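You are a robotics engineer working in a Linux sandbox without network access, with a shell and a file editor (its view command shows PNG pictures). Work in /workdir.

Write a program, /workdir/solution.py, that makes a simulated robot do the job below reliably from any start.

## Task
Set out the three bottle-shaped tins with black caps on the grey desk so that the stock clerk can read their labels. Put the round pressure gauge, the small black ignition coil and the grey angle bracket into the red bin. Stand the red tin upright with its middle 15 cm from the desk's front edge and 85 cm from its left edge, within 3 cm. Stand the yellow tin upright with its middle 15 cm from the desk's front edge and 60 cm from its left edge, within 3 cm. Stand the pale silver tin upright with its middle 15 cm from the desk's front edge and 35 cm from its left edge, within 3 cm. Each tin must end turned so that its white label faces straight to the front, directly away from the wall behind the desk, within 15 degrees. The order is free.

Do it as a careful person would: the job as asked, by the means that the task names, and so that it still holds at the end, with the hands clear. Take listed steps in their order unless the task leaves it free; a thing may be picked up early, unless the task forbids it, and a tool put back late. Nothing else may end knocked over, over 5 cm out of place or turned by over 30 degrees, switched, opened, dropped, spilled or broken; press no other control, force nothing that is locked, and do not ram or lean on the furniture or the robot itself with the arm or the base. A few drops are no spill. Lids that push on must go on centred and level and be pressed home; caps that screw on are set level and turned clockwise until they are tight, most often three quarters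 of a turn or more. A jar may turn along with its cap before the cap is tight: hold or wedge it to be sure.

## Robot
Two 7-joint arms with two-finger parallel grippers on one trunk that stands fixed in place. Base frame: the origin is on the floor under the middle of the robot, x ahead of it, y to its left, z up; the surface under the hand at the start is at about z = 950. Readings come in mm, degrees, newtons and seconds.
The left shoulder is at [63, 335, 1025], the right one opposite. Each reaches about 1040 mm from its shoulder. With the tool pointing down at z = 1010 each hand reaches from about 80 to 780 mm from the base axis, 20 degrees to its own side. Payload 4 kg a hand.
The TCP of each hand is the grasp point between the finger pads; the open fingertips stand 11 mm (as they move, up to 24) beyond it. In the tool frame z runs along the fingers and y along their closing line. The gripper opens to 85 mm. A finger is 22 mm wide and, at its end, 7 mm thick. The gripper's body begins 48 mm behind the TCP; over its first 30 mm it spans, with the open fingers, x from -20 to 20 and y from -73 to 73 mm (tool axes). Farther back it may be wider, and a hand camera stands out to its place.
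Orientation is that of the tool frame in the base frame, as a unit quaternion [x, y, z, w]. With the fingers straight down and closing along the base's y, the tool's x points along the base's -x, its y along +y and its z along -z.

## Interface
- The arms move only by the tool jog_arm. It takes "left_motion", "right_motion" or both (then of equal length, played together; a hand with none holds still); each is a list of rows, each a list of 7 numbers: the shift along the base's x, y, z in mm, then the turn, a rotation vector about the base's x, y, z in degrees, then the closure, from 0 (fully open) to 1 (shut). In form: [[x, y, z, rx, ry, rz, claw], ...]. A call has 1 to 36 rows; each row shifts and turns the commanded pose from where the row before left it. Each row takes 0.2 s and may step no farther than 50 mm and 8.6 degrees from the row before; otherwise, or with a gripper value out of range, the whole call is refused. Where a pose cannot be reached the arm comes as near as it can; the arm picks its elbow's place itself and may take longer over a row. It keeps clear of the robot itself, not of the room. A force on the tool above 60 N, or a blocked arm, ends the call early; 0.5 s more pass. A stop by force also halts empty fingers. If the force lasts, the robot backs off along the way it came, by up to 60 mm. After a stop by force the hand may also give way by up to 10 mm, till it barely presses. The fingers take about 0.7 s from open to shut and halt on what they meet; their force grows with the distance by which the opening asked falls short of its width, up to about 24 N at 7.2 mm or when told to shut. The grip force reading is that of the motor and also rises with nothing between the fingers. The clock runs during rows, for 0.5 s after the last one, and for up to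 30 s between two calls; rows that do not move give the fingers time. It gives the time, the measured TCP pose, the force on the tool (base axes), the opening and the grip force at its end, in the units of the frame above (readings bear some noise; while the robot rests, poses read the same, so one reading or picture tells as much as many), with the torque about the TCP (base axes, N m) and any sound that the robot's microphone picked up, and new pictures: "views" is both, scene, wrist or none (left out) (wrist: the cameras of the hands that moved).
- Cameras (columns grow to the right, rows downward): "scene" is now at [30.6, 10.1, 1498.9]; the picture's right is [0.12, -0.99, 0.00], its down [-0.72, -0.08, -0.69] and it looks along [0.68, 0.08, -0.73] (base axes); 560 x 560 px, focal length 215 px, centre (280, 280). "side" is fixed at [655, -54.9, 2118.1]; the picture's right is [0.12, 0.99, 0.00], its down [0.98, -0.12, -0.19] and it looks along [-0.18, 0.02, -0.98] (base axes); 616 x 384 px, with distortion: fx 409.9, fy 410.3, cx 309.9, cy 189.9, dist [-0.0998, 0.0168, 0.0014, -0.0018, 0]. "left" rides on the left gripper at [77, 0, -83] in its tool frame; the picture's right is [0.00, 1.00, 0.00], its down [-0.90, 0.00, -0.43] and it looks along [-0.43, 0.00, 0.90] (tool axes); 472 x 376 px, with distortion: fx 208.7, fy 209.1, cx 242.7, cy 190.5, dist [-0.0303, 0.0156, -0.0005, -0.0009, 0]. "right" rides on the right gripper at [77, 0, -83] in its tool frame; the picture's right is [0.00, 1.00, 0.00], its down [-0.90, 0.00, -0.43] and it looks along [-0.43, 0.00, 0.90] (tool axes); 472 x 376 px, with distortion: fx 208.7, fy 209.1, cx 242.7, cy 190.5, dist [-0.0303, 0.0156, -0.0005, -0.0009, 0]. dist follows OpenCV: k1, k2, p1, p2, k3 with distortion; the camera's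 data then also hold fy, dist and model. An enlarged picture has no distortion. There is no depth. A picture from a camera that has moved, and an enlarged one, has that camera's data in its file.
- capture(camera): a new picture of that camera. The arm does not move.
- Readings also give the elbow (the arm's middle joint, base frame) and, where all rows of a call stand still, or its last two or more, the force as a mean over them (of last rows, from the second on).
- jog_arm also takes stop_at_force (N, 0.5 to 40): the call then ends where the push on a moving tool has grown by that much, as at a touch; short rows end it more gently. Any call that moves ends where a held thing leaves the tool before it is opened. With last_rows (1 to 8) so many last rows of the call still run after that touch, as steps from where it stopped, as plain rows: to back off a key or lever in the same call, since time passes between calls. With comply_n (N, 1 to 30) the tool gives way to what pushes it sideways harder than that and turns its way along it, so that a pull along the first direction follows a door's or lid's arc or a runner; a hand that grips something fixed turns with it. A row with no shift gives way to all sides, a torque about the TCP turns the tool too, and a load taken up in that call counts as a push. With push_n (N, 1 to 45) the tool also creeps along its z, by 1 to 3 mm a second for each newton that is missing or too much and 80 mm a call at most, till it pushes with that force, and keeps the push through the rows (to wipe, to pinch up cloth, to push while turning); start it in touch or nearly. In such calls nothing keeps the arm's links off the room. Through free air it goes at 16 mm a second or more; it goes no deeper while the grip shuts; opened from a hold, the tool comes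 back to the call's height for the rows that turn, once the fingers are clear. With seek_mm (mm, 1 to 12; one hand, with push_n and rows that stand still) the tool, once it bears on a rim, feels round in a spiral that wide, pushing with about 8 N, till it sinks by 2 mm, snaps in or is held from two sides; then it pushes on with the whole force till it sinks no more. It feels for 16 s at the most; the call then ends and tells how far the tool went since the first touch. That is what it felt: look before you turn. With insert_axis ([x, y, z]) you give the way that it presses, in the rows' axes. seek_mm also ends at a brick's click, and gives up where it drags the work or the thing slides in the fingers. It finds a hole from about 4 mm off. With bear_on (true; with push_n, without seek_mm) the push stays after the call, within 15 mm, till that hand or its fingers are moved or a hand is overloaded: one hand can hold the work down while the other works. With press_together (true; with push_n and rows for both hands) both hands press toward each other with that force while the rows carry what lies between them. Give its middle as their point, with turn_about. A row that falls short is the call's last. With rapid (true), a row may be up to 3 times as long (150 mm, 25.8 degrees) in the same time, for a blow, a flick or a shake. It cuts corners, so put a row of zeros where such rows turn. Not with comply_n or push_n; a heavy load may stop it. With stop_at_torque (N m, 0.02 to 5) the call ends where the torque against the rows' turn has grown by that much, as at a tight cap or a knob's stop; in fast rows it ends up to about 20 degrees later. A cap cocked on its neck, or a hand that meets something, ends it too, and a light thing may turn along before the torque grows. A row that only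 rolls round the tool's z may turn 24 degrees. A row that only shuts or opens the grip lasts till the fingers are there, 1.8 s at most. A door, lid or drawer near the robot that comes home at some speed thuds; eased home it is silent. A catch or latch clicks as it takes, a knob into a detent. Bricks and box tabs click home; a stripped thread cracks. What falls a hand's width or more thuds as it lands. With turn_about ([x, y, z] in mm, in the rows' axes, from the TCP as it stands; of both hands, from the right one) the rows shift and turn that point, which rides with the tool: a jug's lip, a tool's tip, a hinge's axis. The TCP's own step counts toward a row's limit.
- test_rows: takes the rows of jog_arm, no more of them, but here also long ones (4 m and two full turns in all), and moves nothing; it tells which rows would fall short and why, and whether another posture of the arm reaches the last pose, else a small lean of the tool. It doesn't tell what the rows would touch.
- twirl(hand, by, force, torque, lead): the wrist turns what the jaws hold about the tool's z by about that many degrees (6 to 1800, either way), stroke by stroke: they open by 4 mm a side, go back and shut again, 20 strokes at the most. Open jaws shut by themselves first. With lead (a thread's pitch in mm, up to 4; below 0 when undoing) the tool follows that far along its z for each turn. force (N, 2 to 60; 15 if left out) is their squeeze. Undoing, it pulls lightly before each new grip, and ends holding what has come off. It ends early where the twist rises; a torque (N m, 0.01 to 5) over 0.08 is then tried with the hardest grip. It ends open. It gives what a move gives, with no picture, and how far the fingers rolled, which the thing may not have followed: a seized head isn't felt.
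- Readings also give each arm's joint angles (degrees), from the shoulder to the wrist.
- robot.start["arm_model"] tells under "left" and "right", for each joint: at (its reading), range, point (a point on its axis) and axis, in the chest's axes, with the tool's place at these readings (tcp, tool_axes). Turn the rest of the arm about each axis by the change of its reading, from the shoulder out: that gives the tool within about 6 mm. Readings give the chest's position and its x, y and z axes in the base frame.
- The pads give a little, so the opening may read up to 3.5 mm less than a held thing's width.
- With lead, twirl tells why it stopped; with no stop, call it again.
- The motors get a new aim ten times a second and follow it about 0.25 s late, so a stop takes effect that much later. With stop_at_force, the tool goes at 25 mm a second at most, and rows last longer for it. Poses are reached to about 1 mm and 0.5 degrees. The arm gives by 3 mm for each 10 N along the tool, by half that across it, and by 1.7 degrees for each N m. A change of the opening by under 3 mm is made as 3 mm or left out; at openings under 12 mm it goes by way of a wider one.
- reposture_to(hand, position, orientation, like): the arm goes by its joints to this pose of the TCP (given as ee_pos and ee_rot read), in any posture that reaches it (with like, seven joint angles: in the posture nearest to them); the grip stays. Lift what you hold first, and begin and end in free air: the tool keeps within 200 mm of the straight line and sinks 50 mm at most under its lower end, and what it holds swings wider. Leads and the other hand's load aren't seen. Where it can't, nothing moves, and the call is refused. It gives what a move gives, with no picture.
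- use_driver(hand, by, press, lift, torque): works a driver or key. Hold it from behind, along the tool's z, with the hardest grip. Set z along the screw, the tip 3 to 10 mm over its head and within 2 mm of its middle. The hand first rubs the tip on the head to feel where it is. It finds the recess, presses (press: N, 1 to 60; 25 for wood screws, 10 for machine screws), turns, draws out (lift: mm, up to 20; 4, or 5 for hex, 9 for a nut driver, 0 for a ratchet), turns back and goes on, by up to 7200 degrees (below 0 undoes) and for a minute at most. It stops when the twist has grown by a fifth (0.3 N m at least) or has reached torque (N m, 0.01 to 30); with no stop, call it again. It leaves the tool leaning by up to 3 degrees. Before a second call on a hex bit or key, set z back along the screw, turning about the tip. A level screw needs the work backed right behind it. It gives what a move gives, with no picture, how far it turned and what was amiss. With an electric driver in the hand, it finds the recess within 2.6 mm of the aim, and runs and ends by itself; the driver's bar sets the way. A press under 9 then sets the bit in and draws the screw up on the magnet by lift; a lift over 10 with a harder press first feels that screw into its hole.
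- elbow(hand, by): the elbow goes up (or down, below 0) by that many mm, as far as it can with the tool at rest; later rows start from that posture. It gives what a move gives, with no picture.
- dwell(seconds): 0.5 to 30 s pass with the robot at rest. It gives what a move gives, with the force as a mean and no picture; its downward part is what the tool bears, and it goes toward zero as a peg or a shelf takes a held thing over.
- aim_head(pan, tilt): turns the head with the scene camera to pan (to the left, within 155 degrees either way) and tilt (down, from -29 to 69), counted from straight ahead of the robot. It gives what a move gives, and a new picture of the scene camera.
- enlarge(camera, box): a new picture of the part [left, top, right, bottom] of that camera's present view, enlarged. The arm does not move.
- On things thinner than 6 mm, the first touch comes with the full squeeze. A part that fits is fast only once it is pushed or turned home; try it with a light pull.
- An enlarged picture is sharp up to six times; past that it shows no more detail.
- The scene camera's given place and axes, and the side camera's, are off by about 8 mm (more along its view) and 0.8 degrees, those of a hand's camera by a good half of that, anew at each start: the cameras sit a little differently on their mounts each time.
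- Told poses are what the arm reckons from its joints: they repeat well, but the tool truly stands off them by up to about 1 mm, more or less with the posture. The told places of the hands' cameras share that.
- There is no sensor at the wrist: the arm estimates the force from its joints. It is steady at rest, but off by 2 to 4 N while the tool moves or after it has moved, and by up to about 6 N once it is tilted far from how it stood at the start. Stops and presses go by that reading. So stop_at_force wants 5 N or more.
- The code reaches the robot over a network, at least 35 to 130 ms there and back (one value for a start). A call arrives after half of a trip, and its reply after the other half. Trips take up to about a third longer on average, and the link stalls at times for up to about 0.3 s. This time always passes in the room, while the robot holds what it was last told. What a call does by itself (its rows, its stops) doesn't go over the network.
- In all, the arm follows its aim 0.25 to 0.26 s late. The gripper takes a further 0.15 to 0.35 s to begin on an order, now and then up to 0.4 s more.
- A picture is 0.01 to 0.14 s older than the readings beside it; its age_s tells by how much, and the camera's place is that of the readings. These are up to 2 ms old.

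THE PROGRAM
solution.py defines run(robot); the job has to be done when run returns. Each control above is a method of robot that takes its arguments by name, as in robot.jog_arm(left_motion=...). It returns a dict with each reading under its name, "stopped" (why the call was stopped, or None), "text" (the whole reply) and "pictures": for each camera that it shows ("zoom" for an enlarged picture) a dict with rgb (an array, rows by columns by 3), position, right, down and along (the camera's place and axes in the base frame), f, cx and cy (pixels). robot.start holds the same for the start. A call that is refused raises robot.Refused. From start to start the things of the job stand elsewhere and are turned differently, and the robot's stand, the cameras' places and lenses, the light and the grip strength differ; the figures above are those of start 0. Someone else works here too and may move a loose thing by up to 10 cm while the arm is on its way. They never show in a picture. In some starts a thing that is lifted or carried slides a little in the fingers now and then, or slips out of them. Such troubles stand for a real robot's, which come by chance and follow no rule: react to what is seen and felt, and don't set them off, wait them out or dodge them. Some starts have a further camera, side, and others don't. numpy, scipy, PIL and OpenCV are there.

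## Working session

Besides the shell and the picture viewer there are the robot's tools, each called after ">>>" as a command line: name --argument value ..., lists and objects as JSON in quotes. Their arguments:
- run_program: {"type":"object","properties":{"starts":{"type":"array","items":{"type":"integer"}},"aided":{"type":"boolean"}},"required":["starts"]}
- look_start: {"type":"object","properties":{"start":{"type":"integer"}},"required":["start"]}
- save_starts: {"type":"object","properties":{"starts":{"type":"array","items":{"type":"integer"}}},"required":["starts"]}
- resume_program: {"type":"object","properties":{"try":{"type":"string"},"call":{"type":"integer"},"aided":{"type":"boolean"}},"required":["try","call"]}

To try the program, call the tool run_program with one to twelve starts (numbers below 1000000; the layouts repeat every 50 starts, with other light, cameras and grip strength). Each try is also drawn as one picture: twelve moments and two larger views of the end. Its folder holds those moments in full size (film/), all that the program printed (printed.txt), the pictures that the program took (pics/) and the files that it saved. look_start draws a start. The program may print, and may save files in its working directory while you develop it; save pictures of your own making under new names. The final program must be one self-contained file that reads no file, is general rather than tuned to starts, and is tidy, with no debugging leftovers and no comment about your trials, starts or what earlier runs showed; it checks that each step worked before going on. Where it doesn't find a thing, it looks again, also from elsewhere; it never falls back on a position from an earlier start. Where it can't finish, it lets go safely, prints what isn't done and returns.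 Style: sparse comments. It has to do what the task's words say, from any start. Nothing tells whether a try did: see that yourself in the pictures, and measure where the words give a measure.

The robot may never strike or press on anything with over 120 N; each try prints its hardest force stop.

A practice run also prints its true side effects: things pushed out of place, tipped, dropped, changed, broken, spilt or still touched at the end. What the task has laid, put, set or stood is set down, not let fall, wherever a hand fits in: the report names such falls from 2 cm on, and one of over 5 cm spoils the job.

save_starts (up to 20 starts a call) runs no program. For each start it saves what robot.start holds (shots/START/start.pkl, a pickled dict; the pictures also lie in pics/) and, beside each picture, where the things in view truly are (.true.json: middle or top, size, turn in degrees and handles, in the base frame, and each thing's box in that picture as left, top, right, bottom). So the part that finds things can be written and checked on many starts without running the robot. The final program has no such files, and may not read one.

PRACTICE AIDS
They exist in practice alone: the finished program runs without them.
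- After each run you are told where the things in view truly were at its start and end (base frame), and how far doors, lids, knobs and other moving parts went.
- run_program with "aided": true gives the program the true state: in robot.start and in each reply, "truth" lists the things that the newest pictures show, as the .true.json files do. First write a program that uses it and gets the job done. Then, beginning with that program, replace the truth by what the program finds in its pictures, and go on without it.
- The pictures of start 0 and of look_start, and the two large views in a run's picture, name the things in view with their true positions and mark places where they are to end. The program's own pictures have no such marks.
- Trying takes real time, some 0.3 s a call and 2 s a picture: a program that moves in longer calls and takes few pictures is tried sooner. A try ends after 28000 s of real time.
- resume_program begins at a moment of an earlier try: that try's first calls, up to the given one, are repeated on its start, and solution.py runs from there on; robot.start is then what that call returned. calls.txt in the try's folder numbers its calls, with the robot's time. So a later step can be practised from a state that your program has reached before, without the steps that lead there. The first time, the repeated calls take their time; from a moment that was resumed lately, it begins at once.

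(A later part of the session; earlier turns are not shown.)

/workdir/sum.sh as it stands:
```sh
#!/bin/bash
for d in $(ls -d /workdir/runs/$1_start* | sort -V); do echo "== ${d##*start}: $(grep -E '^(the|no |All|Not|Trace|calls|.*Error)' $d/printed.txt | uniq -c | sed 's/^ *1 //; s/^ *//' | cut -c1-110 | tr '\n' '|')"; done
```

>>> run_program --starts '[9,11,13,14,15,16,17,18]' --aided true

```text
start 9: the program ran to its end; ended at 798 s after 356 calls; force stops 0; side effects: none; picture: runs/010_start9/film.png
truly, at the start (base frame, mm): pressure gauge middle [397.0, -180.0, 963.0], turned -104.0 degrees; parts bin middle [551.0, -350.0, 980.0], turned 87.0 degrees; ignition coil middle [356.0, -509.0, 966.0], turned 149.0 degrees; engine bracket middle [487.0, -36.0, 965.0], turned 73.0 degrees; empty petrol tin middle [645.0, -86.0, 1036.0], turned -168.0 degrees; grey desk top [600.0, -110.0, 950.0], turned -90.0 degrees; empty oil tin middle [645.0, 58.0, 1036.0], turned -101.0 degrees; sample tin middle [607.0, 221.0, 1036.0], turned 159.0 degrees; sample tin cap middle [607.0, 221.0, 1116.0], turned 159.0 degrees; empty oil tin cap middle [645.0, 58.0, 1116.0], turned -101.0 degrees; empty petrol tin cap middle [645.0, -86.0, 1116.0], turned -168.0 degrees; end cover middle [512.0, -533.0, 962.0], turned -114.0 degrees
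truly, at the end (base frame, mm): pressure gauge middle [540.0, -348.0, 967.0], turned -152.0 degrees; parts bin middle [551.0, -350.0, 980.0], turned 87.0 degrees; ignition coil middle [525.0, -427.0, 1026.0], turned 77.0 degrees; engine bracket middle [461.0, -368.0, 969.0], turned 87.0 degrees; empty petrol tin middle [401.0, -154.0, 1036.0], turned -87.0 degrees; grey desk top [600.0, -110.0, 950.0], turned -90.0 degrees; empty oil tin middle [400.0, 96.0, 1036.0], turned -89.0 degrees; sample tin middle [401.0, 345.0, 1036.0], turned -88.0 degrees; sample tin cap middle [401.0, 345.0, 1116.0], turned -88.0 degrees; end cover middle [512.0, -533.0, 962.0], turned -114.0 degrees; seal box middle [441.0, -695.0, 980.0], turned -71.0 degrees; empty petrol tin cap middle [401.0, -154.0, 1116.0], turned -87.0 degrees; empty oil tin cap middle [400.0, 96.0, 1116.0], turned -89.0 degrees

start 11: the program ran to its end; ended at 525 s after 282 calls; force stops 0; side effects: none; picture: runs/010_start11/film.png
truly, at the start (base frame, mm): pressure gauge middle [388.0, -230.0, 963.0], turned -45.0 degrees; parts bin middle [624.0, -380.0, 980.0], turned 0.0 degrees; ignition coil middle [294.0, -422.0, 966.0], turned -106.0 degrees; engine bracket middle [364.0, -101.0, 965.0], turned 46.0 degrees; empty petrol tin middle [593.0, -73.0, 1036.0], turned 138.0 degrees; empty oil tin middle [628.0, 84.0, 1036.0], turned 94.0 degrees; sample tin middle [596.0, 220.0, 1036.0], turned 35.0 degrees; empty oil tin cap middle [628.0, 84.0, 1116.0], turned 94.0 degrees; empty petrol tin cap middle [593.0, -73.0, 1116.0], turned 138.0 degrees; sample tin cap middle [596.0, 220.0, 1116.0], turned 35.0 degrees; end cover middle [476.0, -533.0, 962.0], turned -114.0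 degrees
truly, at the end (base frame, mm): pressure gauge middle [636.0, -386.0, 967.0], turned 59.0 degrees; parts bin middle [624.0, -380.0, 980.0], turned 0.0 degrees; ignition coil middle [628.0, -289.0, 970.0], turned -91.0 degrees; engine bracket middle [603.0, -465.0, 969.0], turned 0.0 degrees; empty petrol tin middle [402.0, -151.0, 1036.0], turned -87.0 degrees; grey desk top [600.0, -110.0, 950.0], turned -90.0 degrees; empty oil tin middle [401.0, 98.0, 1036.0], turned -89.0 degrees; sample tin middle [402.0, 348.0, 1036.0], turned -89.0 degrees; sample tin cap middle [402.0, 348.0, 1116.0], turned -89.0 degrees; end cover middle [476.0, -533.0, 962.0], turned -114.0 degrees; seal box middle [405.0, -695.0, 980.0], turned -71.0 degrees; empty petrol tin cap middle [402.0, -151.0, 1116.0], turned -87.0 degrees; empty oil tin cap middle [401.0, 98.0, 1116.0], turned -89.0 degrees; pliers middle [611.0, -727.0, 958.0], turned -91.0 degrees; rucksack middle [757.0, 498.0, 1169.0], turned -80.0 degrees

start 13: the program ran to its end; ended at 372 s after 179 calls; force stops 0; side effects: none; picture: runs/010_start13/film.png
truly, at the start (base frame, mm): pressure gauge middle [409.0, -187.0, 963.0], turned 97.0 degrees; parts bin middle [670.0, -372.0, 980.0], turned 0.0 degrees; ignition coil middle [399.0, -316.0, 966.0], turned -97.0 degrees; engine bracket middle [427.0, 65.0, 965.0], turned 103.0 degrees; empty petrol tin middle [580.0, -99.0, 1036.0], turned -142.0 degrees; grey desk top [700.0, -160.0, 950.0], turned -90.0 degrees; empty oil tin middle [625.0, 58.0, 1036.0], turned 11.0 degrees; sample tin middle [594.0, 245.0, 1036.0], turned -118.0 degrees; empty petrol tin cap middle [580.0, -99.0, 1116.0], turned -142.0 degrees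; empty oil tin cap middle [625.0, 58.0, 1116.0], turned 11.0 degrees; sample tin cap middle [594.0, 245.0, 1116.0], turned -118.0 degrees; end cover middle [522.0, -525.0, 962.0], turned -114.0 degrees
truly, at the end (base frame, mm): pressure gauge middle [656.0, -389.0, 967.0], turned -59.0 degrees; parts bin middle [670.0, -372.0, 980.0], turned 0.0 degrees; ignition coil middle [668.0, -279.0, 970.0], turned 90.0 degrees; engine bracket middle [647.0, -459.0, 969.0], turned 0.0 degrees; empty petrol tin middle [504.0, -206.0, 1036.0], turned -90.0 degrees; grey desk top [700.0, -160.0, 950.0], turned -90.0 degrees; empty oil tin middle [502.0, 44.0, 1036.0], turned -86.0 degrees; sample tin middle [501.0, 293.0, 1036.0], turned -88.0 degrees; sample tin cap middle [501.0, 293.0, 1116.0], turned -88.0 degrees; end cover middle [522.0, -525.0, 962.0], turned -114.0 degrees; empty petrol tin cap middle [504.0, -206.0, 1116.0], turned -90.0 degrees; seal box middle [451.0, -687.0, 980.0], turned -71.0 degrees

start 14: the program ran to its end; ended at 445 s after 214 calls; force stops 0; side effects: none; picture: runs/010_start14/film.png
truly, at the start (base frame, mm): pressure gauge middle [571.0, -351.0, 963.0], turned 107.0 degrees; parts bin middle [722.0, -330.0, 980.0], turned 0.0 degrees; ignition coil middle [397.0, -359.0, 966.0], turned 6.0 degrees; engine bracket middle [500.0, -123.0, 965.0], turned -179.0 degrees; empty petrol tin middle [703.0, -93.0, 1036.0], turned 34.0 degrees; grey desk top [700.0, -60.0, 950.0], turned -90.0 degrees; empty oil tin middle [680.0, 104.0, 1036.0], turned -59.0 degrees; sample tin middle [671.0, 235.0, 1036.0], turned 180.0 degrees; empty oil tin cap middle [680.0, 104.0, 1116.0], turned -59.0 degrees;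 sample tin cap middle [671.0, 235.0, 1116.0], turned 180.0 degrees; empty petrol tin cap middle [703.0, -93.0, 1116.0], turned 34.0 degrees
truly, at the end (base frame, mm): pressure gauge middle [712.0, -327.0, 967.0], turned -121.0 degrees; parts bin middle [722.0, -330.0, 980.0], turned 0.0 degrees; ignition coil middle [725.0, -240.0, 970.0], turned -90.0 degrees; engine bracket middle [717.0, -422.0, 969.0], turned -1.0 degrees; empty petrol tin middle [498.0, -107.0, 1036.0], turned -89.0 degrees; grey desk top [700.0, -60.0, 950.0], turned -90.0 degrees; empty oil tin middle [499.0, 146.0, 1036.0], turned -90.0 degrees; sample tin middle [499.0, 394.0, 1036.0], turned -91.0 degrees; sample tin cap middle [499.0, 394.0, 1116.0], turned -91.0 degrees; seal box middle [503.0, -645.0, 980.0], turned -71.0 degrees; end cover middle [574.0, -483.0, 962.0], turned -114.0 degrees; empty oil tin cap middle [499.0, 146.0, 1116.0], turned -90.0 degrees; empty petrol tin cap middle [498.0, -107.0, 1116.0], turned -89.0 degrees

start 15: the program ran to its end; ended at 336 s after 157 calls; force stops 0; side effects: none; picture: runs/010_start15/film.png
truly, at the start (base frame, mm): pressure gauge middle [401.0, -282.0, 963.0], turned -56.0 degrees; parts bin middle [670.0, -294.0, 980.0], turned 0.0 degrees; ignition coil middle [396.0, -402.0, 966.0], turned 115.0 degrees; engine bracket middle [403.0, 76.0, 965.0], turned 64.0 degrees; empty petrol tin middle [641.0, -42.0, 1036.0], turned -63.0 degrees; empty oil tin middle [656.0, 107.0, 1036.0], turned -111.0 degrees; sample tin middle [596.0, 321.0, 1036.0], turned -43.0 degrees; empty oil tin cap middle [656.0, 107.0, 1116.0], turned -111.0 degrees; end cover middle [522.0, -447.0, 962.0], turned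 -114.0 degrees; empty petrol tin cap middle [641.0, -42.0, 1116.0], turned -63.0 degrees; sample tin cap middle [596.0, 321.0, 1116.0], turned -43.0 degrees; seal box middle [451.0, -609.0, 980.0], turned -71.0 degrees
truly, at the end (base frame, mm): pressure gauge middle [684.0, -302.0, 967.0], turned 63.0 degrees; parts bin middle [670.0, -294.0, 980.0], turned 0.0 degrees; ignition coil middle [672.0, -201.0, 970.0], turned 89.0 degrees; engine bracket middle [649.0, -380.0, 969.0], turned 0.0 degrees; empty petrol tin middle [499.0, -105.0, 1036.0], turned -85.0 degrees; grey desk top [700.0, -60.0, 950.0], turned -90.0 degrees; empty oil tin middle [498.0, 146.0, 1036.0], turned -89.0 degrees; sample tin middle [503.0, 398.0, 1036.0], turned -90.0 degrees; sample tin cap middle [503.0, 398.0, 1116.0], turned -90.0 degrees; seal box middle [451.0, -609.0, 980.0], turned -71.0 degrees; end cover middle [522.0, -447.0, 962.0], turned -114.0 degrees; empty oil tin cap middle [498.0, 146.0, 1116.0], turned -89.0 degrees; empty petrol tin cap middle [499.0, -105.0, 1116.0], turned -85.0 degrees; pliers middle [657.0, -641.0, 958.0], turned -91.0 degrees

start 16: the program ran to its end; ended at 431 s after 203 calls; force stops 0; side effects: none; picture: runs/010_start16/film.png
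truly, at the start (base frame, mm): pressure gauge middle [477.0, -202.0, 963.0], turned 70.0 degrees; parts bin middle [633.0, -380.0, 980.0], turned 0.0 degrees; ignition coil middle [436.0, -309.0, 966.0], turned 4.0 degrees; engine bracket middle [455.0, 137.0, 965.0], turned -167.0 degrees; empty petrol tin middle [603.0, -53.0, 1036.0], turned 101.0 degrees; grey desk top [700.0, -110.0, 950.0], turned -90.0 degrees; empty oil tin middle [571.0, 85.0, 1036.0], turned -173.0 degrees; sample tin middle [614.0, 216.0, 1036.0], turned 4.0 degrees; empty oil tin cap middle [571.0, 85.0, 1116.0], turned -173.0 degrees; empty petrol tin cap middle [603.0, -53.0, 1116.0], turned 101.0 degrees; sample tin cap middle [614.0, 216.0, 1116.0], turned 4.0 degrees; end cover middle [486.0, -533.0, 962.0], turned -114.0 degrees
truly, at the end (base frame, mm): pressure gauge middle [619.0, -387.0, 967.0], turned -64.0 degrees; parts bin middle [633.0, -380.0, 980.0], turned 0.0 degrees; ignition coil middle [634.0, -281.0, 970.0], turned 90.0 degrees; engine bracket middle [658.0, -466.0, 969.0], turned 180.0 degrees; empty petrol tin middle [501.0, -153.0, 1036.0], turned -84.0 degrees; grey desk top [700.0, -110.0, 950.0], turned -90.0 degrees; empty oil tin middle [502.0, 97.0, 1036.0], turned -92.0 degrees; sample tin middle [500.0, 347.0, 1036.0], turned -92.0 degrees; sample tin cap middle [500.0, 347.0, 1116.0], turned -92.0 degrees; end cover middle [486.0, -533.0, 962.0], turned -114.0 degrees; seal box middle [414.0, -695.0, 980.0], turned -71.0 degrees; empty petrol tin cap middle [501.0, -153.0, 1116.0], turned -84.0 degrees; empty oil tin cap middle [502.0, 97.0, 1116.0], turned -92.0 degrees; pliers middle [620.0, -727.0, 958.0], turned -91.0 degrees

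start 17: the program ran to its end; ended at 333 s after 157 calls; force stops 0; side effects: none; picture: runs/010_start17/film.png
truly, at the start (base frame, mm): pressure gauge middle [434.0, -193.0, 963.0], turned -1.0 degrees; parts bin middle [604.0, -294.0, 980.0], turned 2.0 degrees; ignition coil middle [316.0, -215.0, 966.0], turned -165.0 degrees; engine bracket middle [287.0, 156.0, 965.0], turned 0.0 degrees; empty petrol tin middle [498.0, -22.0, 1036.0], turned -119.0 degrees; grey desk top [600.0, -110.0, 950.0], turned -90.0 degrees; empty oil tin middle [534.0, 154.0, 1036.0], turned -145.0 degrees; sample tin middle [510.0, 310.0, 1036.0], turned 61.0 degrees; empty oil tin cap middle [534.0, 154.0, 1116.0], turned -145.0 degrees; sample tin cap middle [510.0, 310.0, 1116.0], turned 61.0 degrees; empty petrol tin cap middle [498.0, -22.0, 1116.0], turned -119.0 degrees; pump body middle [758.0, 231.0, 1035.0], turned -97.0 degrees; seal box middle [763.0, 8.0, 980.0], turned -104.0 degrees; end cover middle [422.0, -467.0, 962.0], turned -114.0 degrees
truly, at the end (base frame, mm): pressure gauge middle [617.0, -297.0, 967.0], turned 60.0 degrees; parts bin middle [604.0, -294.0, 980.0], turned 2.0 degrees; ignition coil middle [601.0, -204.0, 970.0], turned 91.0 degrees; engine bracket middle [596.0, -385.0, 969.0], turned 32.0 degrees; empty petrol tin middle [402.0, -157.0, 1036.0], turned -90.0 degrees; grey desk top [600.0, -110.0, 950.0], turned -90.0 degrees; empty oil tin middle [402.0, 94.0, 1036.0], turned -89.0 degrees; sample tin middle [404.0, 343.0, 1036.0], turned -91.0 degrees; sample tin cap middle [404.0, 343.0, 1116.0], turned -91.0 degrees; end cover middle [422.0, -467.0, 962.0], turned -114.0 degrees; seal box middle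 [351.0, -628.0, 980.0], turned -71.0 degrees; empty petrol tin cap middle [402.0, -157.0, 1116.0], turned -90.0 degrees; pliers middle [557.0, -661.0, 958.0], turned -91.0 degrees; empty oil tin cap middle [402.0, 94.0, 1116.0], turned -89.0 degrees; rucksack middle [703.0, 564.0, 1169.0], turned -80.0 degrees

start 18: the program ran to its end; ended at 380 s after 183 calls; force stops 0; side effects: none; picture: runs/010_start18/film.png
truly, at the start (base frame, mm): pressure gauge middle [346.0, -121.0, 963.0], turned -90.0 degrees; parts bin middle [570.0, -289.0, 980.0], turned 0.0 degrees; ignition coil middle [350.0, -306.0, 966.0], turned 163.0 degrees; engine bracket middle [326.0, 18.0, 965.0], turned -105.0 degrees; empty petrol tin middle [567.0, -36.0, 1036.0], turned 118.0 degrees; grey desk top [600.0, -110.0, 950.0], turned -90.0 degrees; empty oil tin middle [503.0, 132.0, 1036.0], turned 145.0 degrees; sample tin middle [514.0, 312.0, 1036.0], turned -133.0 degrees; empty oil tin cap middle [503.0, 132.0, 1116.0], turned 145.0 degrees; empty petrol tin cap middle [567.0, -36.0, 1116.0], turned 118.0 degrees; sample tin cap middle [514.0, 312.0, 1116.0], turned -133.0 degrees; end cover middle [422.0, -442.0, 962.0], turned -114.0 degrees; seal box middle [763.0, 32.0, 980.0], turned -104.0 degrees; pump body middle [758.0, 256.0, 1035.0], turned -97.0 degrees
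truly, at the end (base frame, mm): pressure gauge middle [583.0, -287.0, 967.0], turned 123.0 degrees; parts bin middle [570.0, -289.0, 980.0], turned 0.0 degrees; ignition coil middle [573.0, -196.0, 970.0], turned 90.0 degrees; engine bracket middle [598.0, -377.0, 969.0], turned -179.0 degrees; empty petrol tin middle [398.0, -153.0, 1036.0], turned -86.0 degrees; grey desk top [600.0, -110.0, 950.0], turned -90.0 degrees; empty oil tin middle [402.0, 97.0, 1036.0], turned -91.0 degrees; sample tin middle [403.0, 347.0, 1036.0], turned -87.0 degrees; sample tin cap middle [403.0, 347.0, 1116.0], turned -87.0 degrees; seal box middle [351.0, -604.0, 980.0], turned -71.0 degrees; end cover middle [422.0, -442.0, 962.0], turned -114.0 degrees; empty petrol tin cap middle [398.0, -153.0, 1116.0], turned -86.0 degrees; pliers middle [557.0, -636.0, 958.0], turned -91.0 degrees; empty oil tin cap middle [402.0, 97.0, 1116.0], turned -91.0 degrees; rucksack middle [703.0, 589.0, 1169.0], turned -80.0 degrees
```

```bash
cd /workdir && ls && wc -l src/* && ./sum.sh 010
```

```text
build.sh
collect.py
dev.sh
devlib.py
ev.py
explore1.py
lg.py
mont.py
pics
pr.sh
prog.py
runs
shots
show.py
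solution.py
src
start0
sum.sh
t1.py
t10.py
t11.py
t2.py
t3.py
t4.py
t5.py
t6.py
t7.py
t8.py
t9.py
tile.py
v
vw.py
  198 src/a_shapes.py
  228 src/b_vision.py
  117 src/c_arm.py
  409 src/d_job.py
   59 src/z_dev.py
 1011 total
== 9: the gauge slipped out of the fingers|the right hand did not get there (stopped in row 16 (right hand): the held thing left the tool; the commanded |the coil is not where it was|2 the coil is not in sight|5 the right hand did not get there (out of reach)|the silver tin slipped out of the fingers|Not done: coil|calls 356 time 798.1 cpu 236|
== 11: 6 the coil lies elsewhere now|All done.|calls 282 time 525.1 cpu 69|
== 13: the coil lies elsewhere now|All done.|calls 179 time 371.8 cpu 63|
== 14: the fingers missed the bracket|the bracket lies elsewhere now|All done.|calls 214 time 445.2 cpu 65|
== 15: All done.|calls 157 time 335.5 cpu 61|
== 16: All done.|calls 203 time 430.6 cpu 65|
== 17: All done.|calls 157 time 332.5 cpu 63|
== 18: 2 the coil lies elsewhere now|All done.|calls 183 time 380.1 cpu 64|
```

```bash
cd /workdir && cat src/d_job.py
```

```text
# ---------------------------------------------------------------- the job

@dataclass
class Hold:
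    """A way to take a part: where along its x, closing in which direction, fingertips how high."""
    x: float
    closing: float
    width: float
    tips: float
    opening: float
    cost: float = 0.0


HOLDS = {
    "gauge": [Hold(0, 90 + skew, 64, 3, OPEN, abs(skew) / 15) for skew in (0, -20, 20, -40, 40)],
    "coil": [Hold(0, 90, 46, 3, 72), Hold(0, 90, 46, 3, 60, 3)],
    "bracket": [Hold(41.5, 0, 7, 11, 36), Hold(41.5, 0, 7, 11, 22, 3), Hold(22, 90, 50, 2, 70, 25)],
}
BIN_SPOTS = {"gauge": 0.0, "coil": 90.0, "bracket": -90.0}
CAP_WIDTH, CAP_MIDDLE = 45.0, DESK + 166
TIN_LIFT, PART_LIFT = 30.0, 38.0


class Job:
    def __init__(self, robot):
        self.robot = robot
        self.left, self.right = self.arms = Arm(robot, "left"), Arm(robot, "right")
        self.errors = {camera: np.zeros(6) for camera in MOUNT_SPREAD}
        self.poses, self.labels, self.unknown = {}, {}, []
        self.lost, self.done = set(KINDS), set()
        self.head = self.corner = None

    # looking

    def hand_view(self, arm):
        picture = self.robot.capture(camera=arm.side)["pictures"][arm.side]
        cover = [arm.rotation.apply(piece) + arm.position for piece in hand_pieces(arm.opening)[:5]]
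        return View(arm.side, picture, self.errors[arm.side], cover)

    def head_view(self, point, radius):
        for arm in self.arms:
            self.park(arm)
        head = self.head.recalibrated(self.errors)
        half = max(47, radius * head.picture["f"] / ((point - head.eye) @ head.axes[:, 2]))
        centre = np.clip(head.project(point), half, np.array(head.rgb.shape[1::-1]) - half)
        box = [int(v) for v in (*(centre - half), *(centre + half))]
        return View("scene", self.robot.enlarge(camera="scene", box=box)["pictures"]["zoom"], self.errors["scene"])

    def desk_views(self):
        return [self.head_view(np.array([500, y, DESK + 50]), 310) for y in (300, -50, -400)]

    def look_from(self, arm, waypoint):
        self.travel(arm, np.array(waypoint, float))
        return self.hand_view(arm)

    def survey(self):
        for arm in self.arms:
            up, back = np.zeros((2, 6))
            up[2], back[0] = HOVER - arm.position[2], min(300 - arm.position[0], 0)
            arm.jog([up / 4] * 4 + [back / 8] * 8)
        for arm in self.arms:
            arm.repose(arm.rest)
        self.head = View("scene", self.robot.aim_head(pan=0, tilt=45)["pictures"]["scene"], np.zeros(6))
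        views = self.desk_views()
        for name, kind in KINDS.items():
            for pose, _ in search(views, kind, DESK_CELLS, 105)[:1]:
                self.note(name, pose)
        tins = np.array([self.poses[name] for name in TINS if name in self.poses])
        if not len(tins):
            raise Trouble("no tin is in sight")
        row, middle, end = tins[:, 0].min(), tins[:, 1].mean(), tins[:, 1].max()
        self.unknown = [(row, 2000, end + 80, 2000, 0, 2000)]
        for name, spare in zip((*TINS, "bin"), (40, 40, 40, 120)):
            if name in self.poses:
                x, y, _ = placed(np.vstack(KINDS[name].body), self.poses[name]).T
                self.unknown.append((x.max() + 25, 2000, y.min() - spare, y.max() + spare, 0, DESK + 175))
        views.append(self.look_from(self.left, (row - 200, end + 170, HOVER, 0, 25)))
        for arm, y in ((self.left, middle + 30), (self.right, middle - 260)):
            views += [self.look_from(arm, (row - 110, y, HOVER + 20, twist, 0)) for twist in (-115, 0, 115)]
        views = self.calibrate(views)
        self.corner = desk_corner(views + [self.head.recalibrated(self.errors)], np.array([row, middle]))
        if self.corner is None:
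            views += [self.look_from(self.left, (row - 220, end + 250, 1260, twist, 15)) for twist in (-60, 30)]
            self.corner = desk_corner(views, np.array([row, middle]))

    def calibrate(self, views):
        for radius in (40, 12):
            sightings = []
            for view, (name, pose) in product(views, self.poses.items()):
                kind = KINDS[name]
                for score, rough in match(view, kind, pose, radius, pose[3:], kind.grain):
                    score, fine = settle(view, kind, rough) if score > 0.3 else (0, None)
                    if score > kind.least:
                        sightings.append((view, name, fine[:3] + (0, 0, kind.plane)))
            self.errors = mounting_errors([s for s in sightings if s[1] != "bin"])
            views = [view.recalibrated(self.errors) for view in views]
            for name in {name for _, name, _ in sightings}:
                self.poses[name][:2] = np.median(
                    [view.recalibrated(self.errors).retraced(view, point)[:2]
                     for view, seen, point in sightings if seen == name], 0)
        return views

    def note(self, name, pose):
        self.poses[name] = pose
        self.lost.discard(name)

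    def spot(self, name, view, near=None):
        """Looks for a thing where it is expected, then around there; notes its pose if it shows."""
        for radius, slack in ((20, 0.06 if near is None else 0), (140, 0)):
            for pose, _ in search([view], KINDS[name], [self.poses[name] if near is None else near], radius, slack)[:1]:
                self.note(name, pose)
                return True
        return False

    def arm_for(self, name, *places):
        if name not in TINS:
            return self.right
        return min(self.arms, key=lambda arm: max(apart(place, arm.shoulder) for place in places))

    def look_over(self, name, pose):
        """Looks for a thing with a hand camera from above that pose."""
        arm = self.arm_for(name, pose)
        return any(self.spot(name, self.look_from(arm, (pose[0] - 30, pose[1], HOVER, twist, 0)), pose)
                   for twist in (0, -90 * arm.sign))

    def find(self, name):
        """Looks for a lost thing where it last was, in the bin, and then all over the desk."""
        if name in self.poses and self.look_over(name, raised(self.poses[name], DESK)):
            return
        if name in PARTS and self.look_over(name, raised(self.poses["bin"], BIN_FLOOR)):
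            return
        for pose, _ in search(self.desk_views(), KINDS[name], DESK_CELLS, 105, slack=0.1)[:3]:
            if self.look_over(name, pose):
                return
        for y in np.arange(-550, 400, 180):
            view = self.look_from(self.left if y > 100 else self.right, (400, y, 1240, 0, 15))
            for pose, _ in search([view], KINDS[name], DESK_CELLS, 105, slack=0.05)[:1]:
                if self.look_over(name, pose):
                    return
        raise Trouble(f"the {name} is not in sight")

    def know(self, name):
        if name in self.lost:
            self.find(name)

    # moving

    def crowding(self, arm, waypoints, opening, wanted, load=None, skip=None):
        """For each waypoint, a cost for all that comes nearer than wanted to the hand and its load."""
        points = filled(hand_pieces(opening))
        points = arm.carried(points if load is None else np.vstack([points, load]), waypoints)
        gaps = [KINDS[name].distance(local(points, pose)) for name, pose in self.poses.items() if name != skip]
        gaps += [np.maximum(block_distance(points, *zone), -60) / 3 + wanted - 8 for zone in self.unknown]
        return sum((np.maximum(wanted - gap.min(-1), 0) ** 2 / wanted for gap in gaps), np.zeros(len(waypoints)))

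    def route(self, arm, start, end, wanted=25, load=None, skip=None):
        """A level way to the waypoint: straight if that is clear, else by the best point between."""
        def cost(stops):
            path = arm.between([start, *stops], 30)
            crowding = self.crowding(arm, path, arm.opening, wanted, load, skip)
            return 0.5 * len(path) + crowding.sum(), crowding.max()

        end = arm.reachable(end)
        if cost([end])[1] < 1:
            return [end]
        near, far = np.minimum(start, end), np.maximum(start, end)
        ways = [[np.r_[x, y, far[2], twist, near[4]], end]
                for x in np.linspace(max(near[0] - 120, 300), far[0], 4)
                for y in np.linspace(near[1] - 60, far[1] + 60, 5) for twist in (start[3], end[3])]
        return min([[end]] + ways, key=lambda stops: cost(stops)[0])

    def travel(self, arm, end):
        """Moves the empty hand above all things, the other hand out of its way."""
        for other in self.arms:
            if other is not arm and end is not arm.rest:
                self.park(other)
        if arm.position[2] < HOVER - 5:
            arm.move(raised(arm.here, HOVER))
        arm.move(*self.route(arm, arm.here, end))
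        if arm.askew:
            arm.repose(arm.reachable(end))

    def park(self, arm):
        if np.abs(arm.here - arm.rest).max() > 10:
            self.travel(arm, arm.rest)

    def follow(self, arm, name, grasp, sure=True):
        """Looks at the thing under the hand and gives the grasp as it fits its present pose."""
        before = self.poses[name]
        if not self.spot(name, self.hand_view(arm)) and sure:
            self.lost.add(name)
            raise Trouble(f"the {name} is not where it was")
        after = self.poses[name]
        turn = wrap(after[3] - before[3])
        if apart(before, after) > 14 or abs(turn) > 14:
            raise Trouble(f"the {name} lies elsewhere now")
        return np.r_[placed(local(grasp[:3], before), after), grasp[3] + turn, grasp[4]]

    def take(self, arm, name, grasp, width, opening):
        """Grips a thing, with looks at it on the way down; gives its outline in the tool frame."""
        arm.asked = opening
        self.travel(arm, raised(grasp, HOVER))
        grasp = self.follow(arm, name, grasp)
        if name in PARTS:
            arm.move(raised(grasp, grasp[2] + 75))
            grasp = self.follow(arm, name, grasp)
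        arm.move(raised(grasp, grasp[2] + 45))
        if arm.feel(grasp, 5) > 4:
            raise Trouble(f"the fingers met something over the {name}")
        load = arm.in_hand(filled([placed(piece, self.poses[name]) for piece in KINDS[name].body]))
        self.follow(arm, name, grasp, sure=False)
        if abs(arm.grip(0) - width) > 5:
            raise Trouble(f"the fingers missed the {name}")
        return load

    def check_grip(self, arm, name):
        if arm.reading["stopped"] and arm.grip(0) < 3 or arm.opening < 3:
            self.poses[name] = np.r_[arm.position[:2], DESK, self.poses[name][3]]
            self.lost.add(name)
            raise Trouble(f"the {name} slipped out of the fingers")

    def carry(self, arm, name, stops):
        try:
            arm.move(*stops, pace=25)
        finally:
            self.check_grip(arm, name)

    def deliver(self, arm, name, stops, end):
        """Carries the held thing along the stops and sets it down; takes it back if the place is taken."""
        origin = arm.here
        self.carry(arm, name, stops)
        if arm.position[2] > end[2] + 35:
            arm.feel(raised(end, end[2] + 22), 5)
        height = arm.feel(raised(end, end[2] - 8), 2.5) - 8
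        self.check_grip(arm, name)
        if height > 24:
            self.carry(arm, name, stops[::-1] + [raised(origin, origin[2] + 20)])
            raise Trouble(f"the {name} met something on its way down")
        self.let_go(arm, borne=True)

    def let_go(self, arm, borne=False):
        """Opens the fingers once what they hold is borne, and brings the hand clear."""
        if arm.asked == 0:
            if arm.opening > 3 and not borne:
                arm.feel(raised(arm.here, DESK + 22), 2.5)
            arm.grip(OPEN if arm.position[2] > DESK + 140 else min(arm.opening + 14, OPEN))
        if arm.position[2] < HOVER - 5:
            arm.jog(arm.rows([raised(arm.here, arm.position[2] + 40)], 12) if arm.position[2] < HOVER - 40 else [])
            arm.jog(arm.rows([raised(arm.here, HOVER)], 40) + [np.zeros(6)])
        if arm.asked < OPEN:
            arm.grip(OPEN)
        if arm.askew:
            arm.repose(arm.reachable(raised(arm.here, HOVER)))

    # parts

    def in_bin(self, name):
        x, y, _ = np.abs(local(self.poses[name][:3], self.poses["bin"]))
        return name not in self.lost and x < 135 and y < 65

    def check_bin(self):
        """Finds the bin anew and the parts that should lie in it."""
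        inside = [name for name in PARTS if name in self.poses and "bin" in self.poses and self.in_bin(name)]
        self.lost.add("bin")
        self.find("bin")
        view = self.hand_view(self.right)
        for name in inside:
            if not self.spot(name, view):
                self.lost.add(name)
            if not self.in_bin(name):
                self.done.discard(name)

    def part_grasp(self, arm, name):
        pose, options = self.poses[name], []
        for hold, side in product(HOLDS[name], (-90, 90)):
            point = placed(np.array([hold.x, 0, hold.tips + fingertip(hold.width)]), pose)
            twist = wrap(pose[3] + hold.closing + side - arm.azimuth(point))
            grasp = arm.reachable(np.r_[point, twist, 0])
            cost = (hold.cost + 3 * self.crowding(arm, grasp[None], hold.opening, 18, skip=name)[0]
                    + abs(twist) / 40 + 999 * (abs(twist) > MAX_TWIST))
            options.append((cost, grasp, hold.width, hold.opening))
        return min(options, key=lambda option: option[0])[1:]

    def bin_slot(self, arm, name, load):
        """The waypoint that rests the held part on a free piece of the bin's floor."""
        tray = np.r_[self.poses["bin"][:3], wrap(self.poses["bin"][3] - 45, 180) + 45]
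        middle = arm.in_hand(self.poses[name][:3])
        u, v, facing = np.array(list(product(np.arange(-105, 106, 15), range(-24, 25, 12), range(0, 360, 30)))).T
        facing = facing + tray[3]
        slots = np.pad(placed(np.c_[u, v, np.full(len(u), 25)], tray), ((0, 0), (0, 2)))
        slots[:, :2] -= middle[0] * heading(facing) + middle[1] * heading(facing - 90)
        slots[:, 3] = wrap(facing - arm.azimuth(slots))
        slots = arm.reachable(slots)
        slots[:, 2] += BIN_FLOOR - arm.carried(load, slots)[..., 2].min(-1)
        cost = (3 * self.crowding(arm, slots, min(arm.opening + 14, OPEN), 18, load, name)
                + (np.abs(u - BIN_SPOTS[name]) + np.abs(v)) / 6 + np.abs(slots[:, 3] - arm.here[3]) / 60
                + slots[:, 4] / 2 + 999 * (np.abs(slots[:, 3]) > MAX_TWIST))
        return slots[cost.argmin()]

    def way_to_bin(self, arm, name, load, slot):
        """Stops that keep the part low over the desk for as long as that is clear."""
        start = raised(arm.here, slot[2] + BIN_RIM + 16 - BIN_FLOOR)
        high = np.vstack([start, arm.between([start, *self.route(arm, start, raised(slot, start[2]), 14, load, name)], 25)])
        low = high.copy()
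        low[:, 2] = arm.position[2] + PART_LIFT
        extra = np.subtract(*(self.crowding(arm, path, arm.opening, 25, load, name) for path in (low, high)))
        rise = np.argmax(np.r_[extra[1:] > 0.5, True])
        return [*low[:rise + 1], *high[rise:]]

    def stow(self, name):
        arm = self.right
        self.know("bin")
        self.know(name)
        if not self.in_bin(name):
            load = self.take(arm, name, *self.part_grasp(arm, name))
            slot, middle = self.bin_slot(arm, name, load), arm.in_hand(self.poses[name][:3])
            self.deliver(arm, name, self.way_to_bin(arm, name, load, slot), slot)
            self.note(name, np.r_[arm.carried(middle[None], slot)[0, :2], BIN_FLOOR, 0])
            self.check_bin()
        return self.in_bin(name)

    # tins

    def goal(self, name):
        return placed(np.array([FROM_FRONT, -FROM_LEFT[name], 0]), self.corner)

    def blocked(self, name):
        return any(KINDS[other].distance(local(self.goal(name) + (0, 0, 5), pose)) < TIN_RADIUS + 4
                   for other, pose in self.poses.items() if other != name)

    def turn_needed(self, name):
        label = self.labels[name]
        if label is None:
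            label = bearing(self.poses[name][:2] - self.head.eye[:2])
        return wrap(self.corner[3] + 180 - label)

    def inspect(self, name):
        """Reads a tin's place and the direction of its label; tells whether both are right."""
        for radius in (120, 240):
            before = self.poses[name]
            view = self.head_view(raised(before[:3], DESK + 90), radius)
            if self.spot(name, view) and apart(before, self.poses[name]) < radius - 80:
                self.labels[name] = label_direction(view, self.poses[name])
                return (self.labels[name] is not None and abs(self.turn_needed(name)) < 6
                        and apart(self.poses[name], self.goal(name)) < 12)
        self.lost.add(name)
        raise Trouble(f"the {name} is not where it was")

    def tin_moves(self, arm, name):
        """Waypoints that take a tin by its cap and stand it on its goal, turned if the hand is upright."""
        caps = np.array([raised(place[:3], CAP_MIDDLE) for place in (self.poses[name], self.goal(name))])
        lean = arm.least_lean(caps + (0, 0, 12 + TIN_LIFT)).max()
        along = np.c_[np.sin(np.radians(lean)) * heading(arm.azimuth(caps)), np.full(2, -np.cos(np.radians(lean)))]
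        ends = caps - along * (fingertip(CAP_WIDTH) - 10)
        if lean > 0:
            return np.c_[ends, (0, 0), (lean, lean)]
        turn = self.turn_needed(name) + arm.azimuth(ends[0]) - arm.azimuth(ends[1])
        options = np.array([np.c_[ends, (twist, wrap(twist + turn)), (0, 0)]
                            for twist in np.arange(-MAX_TWIST, MAX_TWIST + 1, 10)])
        twists = options[..., 3]
        cost = (self.crowding(arm, options.reshape(-1, 5), OPEN, 25, skip=name).reshape(-1, 2).sum(1)
                + (twists ** 2).sum(1) / 4000 + 999 * (np.abs(twists[:, 1]) > MAX_TWIST))
        return options[cost.argmin()]

    def stand(self, name):
        self.know(name)
        if self.inspect(name):
            return True
        if self.blocked(name):
            raise Trouble(f"the place for the {name} is taken")
        arm = self.arm_for(name, self.poses[name], self.goal(name))
        grasp, end = self.tin_moves(arm, name)
        load = self.take(arm, name, grasp, CAP_WIDTH, OPEN)
        start = raised(arm.here, end[2] + TIN_LIFT)
        self.deliver(arm, name, [start, *self.route(arm, start, raised(end, start[2]), 25, load, name)], end)
        self.note(name, np.r_[self.goal(name), 0])
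        return False

    # all of it

    def work(self):
        tries = dict.fromkeys(PARTS + (TINS if self.corner is not None else ()), 0)
        while waiting := [name for name, count in tries.items() if name not in self.done and count < 9]:
            name = min(waiting, key=lambda n: (n in TINS, n in TINS and self.blocked(n)))
            tries[name] += 1
            try:
                if self.stand(name) if name in TINS else self.stow(name):
                    self.done.add(name)
            except (Trouble, self.robot.Refused) as trouble:
                print(trouble)
                for arm in self.arms:
                    self.let_go(arm)


def run(robot):
    job = Job(robot)
    try:
        job.survey()
        job.work()
        for arm in job.arms:
            job.park(arm)
    except (Trouble, robot.Refused) as trouble:
        print(trouble)
        for arm in job.arms:
            job.let_go(arm)
    missing = [name for name in PARTS + TINS if name not in job.done]
    print("Not done: " + ", ".join(missing) if missing else "All done.")
```

```bash
cd /workdir && cat src/c_arm.py; cat sum.sh pr.sh dev.sh build.sh
```

```text
# ---------------------------------------------------------------- arms

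class Trouble(Exception):
    """A step did not go as planned."""


class Arm:
    def __init__(self, robot, side):
        self.robot, self.side, self.reading = robot, side, robot.start
        self.sign = 1 if side == "left" else -1
        self.shoulder = np.array([62.0, 335.0 * self.sign, 1025.0])
        self.rest = np.array([330.0, 470.0 * self.sign, 1200.0, 0.0, 0.0])
        self.asked = OPEN

    @property
    def position(self):
        return np.array(self.reading[self.side + "_ee_pos"], float)

    @property
    def rotation(self):
        return Rotation.from_quat(self.reading[self.side + "_ee_rot"])

    @property
    def opening(self):
        return float(np.clip(self.reading[self.side + "_opening"], 0, OPEN))

    @property
    def here(self):
        radial = Rotation.from_euler("z", self.azimuth(self.position), degrees=True)
        _, tilt, roll = (radial.inv() * self.rotation * DOWN.inv()).as_euler("XYZ", degrees=True)
        return np.r_[self.position, wrap(roll - 180), max(-tilt, 0)]

    def azimuth(self, points):
        return bearing(points[..., :2] - self.shoulder[:2])

    def orientation(self, waypoints):
        angles = np.stack([self.azimuth(waypoints), -waypoints[..., 4], 180 + waypoints[..., 3]], -1)
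        return Rotation.from_euler("ZYZ", angles, degrees=True) * DOWN

    def least_lean(self, points):
        """The smallest lean that neither stretches the arm out nor bends the wrist to its stop."""
        leans = np.arange(0, 60.1, 0.5)
        out = apart(points, self.shoulder)[..., None] - HAND * np.sin(np.radians(leans))
        up = points[..., 2:3] - self.shoulder[2] + HAND * np.cos(np.radians(leans))
        span = np.hypot(out, up)
        bend = np.arccos(np.clip((span ** 2 + FOREARM ** 2 - UPPER_ARM ** 2) / (2 * span * FOREARM), -1, 1))
        fits = (span < UPPER_ARM + FOREARM - 22) & (np.degrees(np.arctan2(up, out) - bend) - leans < 22)
        return np.where(fits.any(-1), leans[fits.argmax(-1)], leans[-1])

    def reachable(self, waypoints):
        waypoints = np.array(waypoints, float)
        waypoints[..., 4] = np.maximum(waypoints[..., 4], self.least_lean(waypoints))
        return waypoints

    def between(self, stops, step):
        """Waypoints along the stops, about step mm of travel of the hand's outer parts apart."""
        legs = [np.linspace(a, b, 2 + int(np.linalg.norm((b - a) * (1, 1, 1, 2, 4)) / step))[1:]
                for a, b in zip(stops, stops[1:])]
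        return self.reachable(np.vstack(legs))

    def rows(self, stops, pace):
        rows, position, rotation = [], self.position, self.rotation
        start = self.here
        for stop in stops:
            path = self.between([start, self.reachable(stop)], min(pace / 3, 3))
            for i, (point, turned) in enumerate(zip(path[:, :3], self.orientation(path))):
                shift, turn = point - position, np.degrees((turned * rotation.inv()).as_rotvec())
                if np.linalg.norm(shift) >= pace or np.linalg.norm(turn) >= 6.5 or i == len(path) - 1:
                    rows.append([*shift, *turn])
                    position, rotation = point, turned
            start = path[-1]
        return rows

    def jog(self, rows, **options):
        """Plays the rows; gives why they were cut short, or None."""
        rows = [[*map(float, row), 1 - self.asked / OPEN] for row in rows]
        for i in range(0, len(rows), 36):
            self.reading = self.robot.jog_arm(**{self.side + "_motion": rows[i:i + 36]}, views="none", **options)
            if self.reading["stopped"]:
                return self.reading["stopped"]
        return None

    def move(self, *stops, pace=40.0):
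        stopped = self.jog(self.rows(stops, pace) + [np.zeros(6)])
        if stopped or np.linalg.norm(self.position - stops[-1][:3]) > 8:
            raise Trouble(f"the {self.side} hand did not get there ({stopped or 'out of reach'})")

    def feel(self, stop, pace=4.0):
        """Creeps toward the stop till something is touched; gives the height that is left."""
        for force in (6, 8):
            if not self.jog(self.rows([stop], pace), stop_at_force=force) or self.position[2] - stop[2] < 10:
                break
        return self.position[2] - stop[2]

    def grip(self, opening):
        self.asked = opening
        self.jog([np.zeros(6)] * 4)
        return self.opening

    def repose(self, waypoint):
        """Goes to the waypoint by the joints, with the elbow upright over the line from the shoulder."""
        like = [-self.sign * self.azimuth(waypoint), 10, 0, 70, 0, 100, -self.sign * waypoint[3]]
        self.reading = self.robot.reposture_to(hand=self.side, position=waypoint[:3].tolist(), like=list(map(float, like)),
                                               orientation=self.orientation(waypoint).as_quat().tolist())

    @property
    def askew(self):
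        return abs(self.reading[self.side + "_joint angles"][2]) > 30

    def carried(self, points, waypoints):
        """Where points of the tool frame are at each of the waypoints."""
        return points @ self.orientation(waypoints).as_matrix().swapaxes(-1, -2) + waypoints[..., None, :3]

    def in_hand(self, points):
        return self.rotation.inv().apply(points - self.position)
#!/bin/bash
for d in $(ls -d /workdir/runs/$1_start* | sort -V); do echo "== ${d##*start}: $(grep -E '^(the|no |All|Not|Trace|calls|.*Error)' $d/printed.txt | uniq -c | sed 's/^ *1 //; s/^ *//' | cut -c1-110 | tr '\n' '|')"; done
#!/bin/bash
# pr.sh RUN START [grep args]
f=$(ls -d /workdir/runs/$1_start$2)/printed.txt; shift 2
if [ $# -gt 0 ]; then grep -v '^ *$' $f | grep "$@" | cut -c1-220; else grep -v '^ *$' $f | cut -c1-220; fi
#!/bin/bash
cd /workdir; ./build.sh; cat prog.py src/z_dev.py > solution.py; python -m pyflakes prog.py 2>/dev/null; python -c "import solution"
#!/bin/bash
cd /workdir; cat src/[a-y]_*.py > ${1:-prog.py}
```

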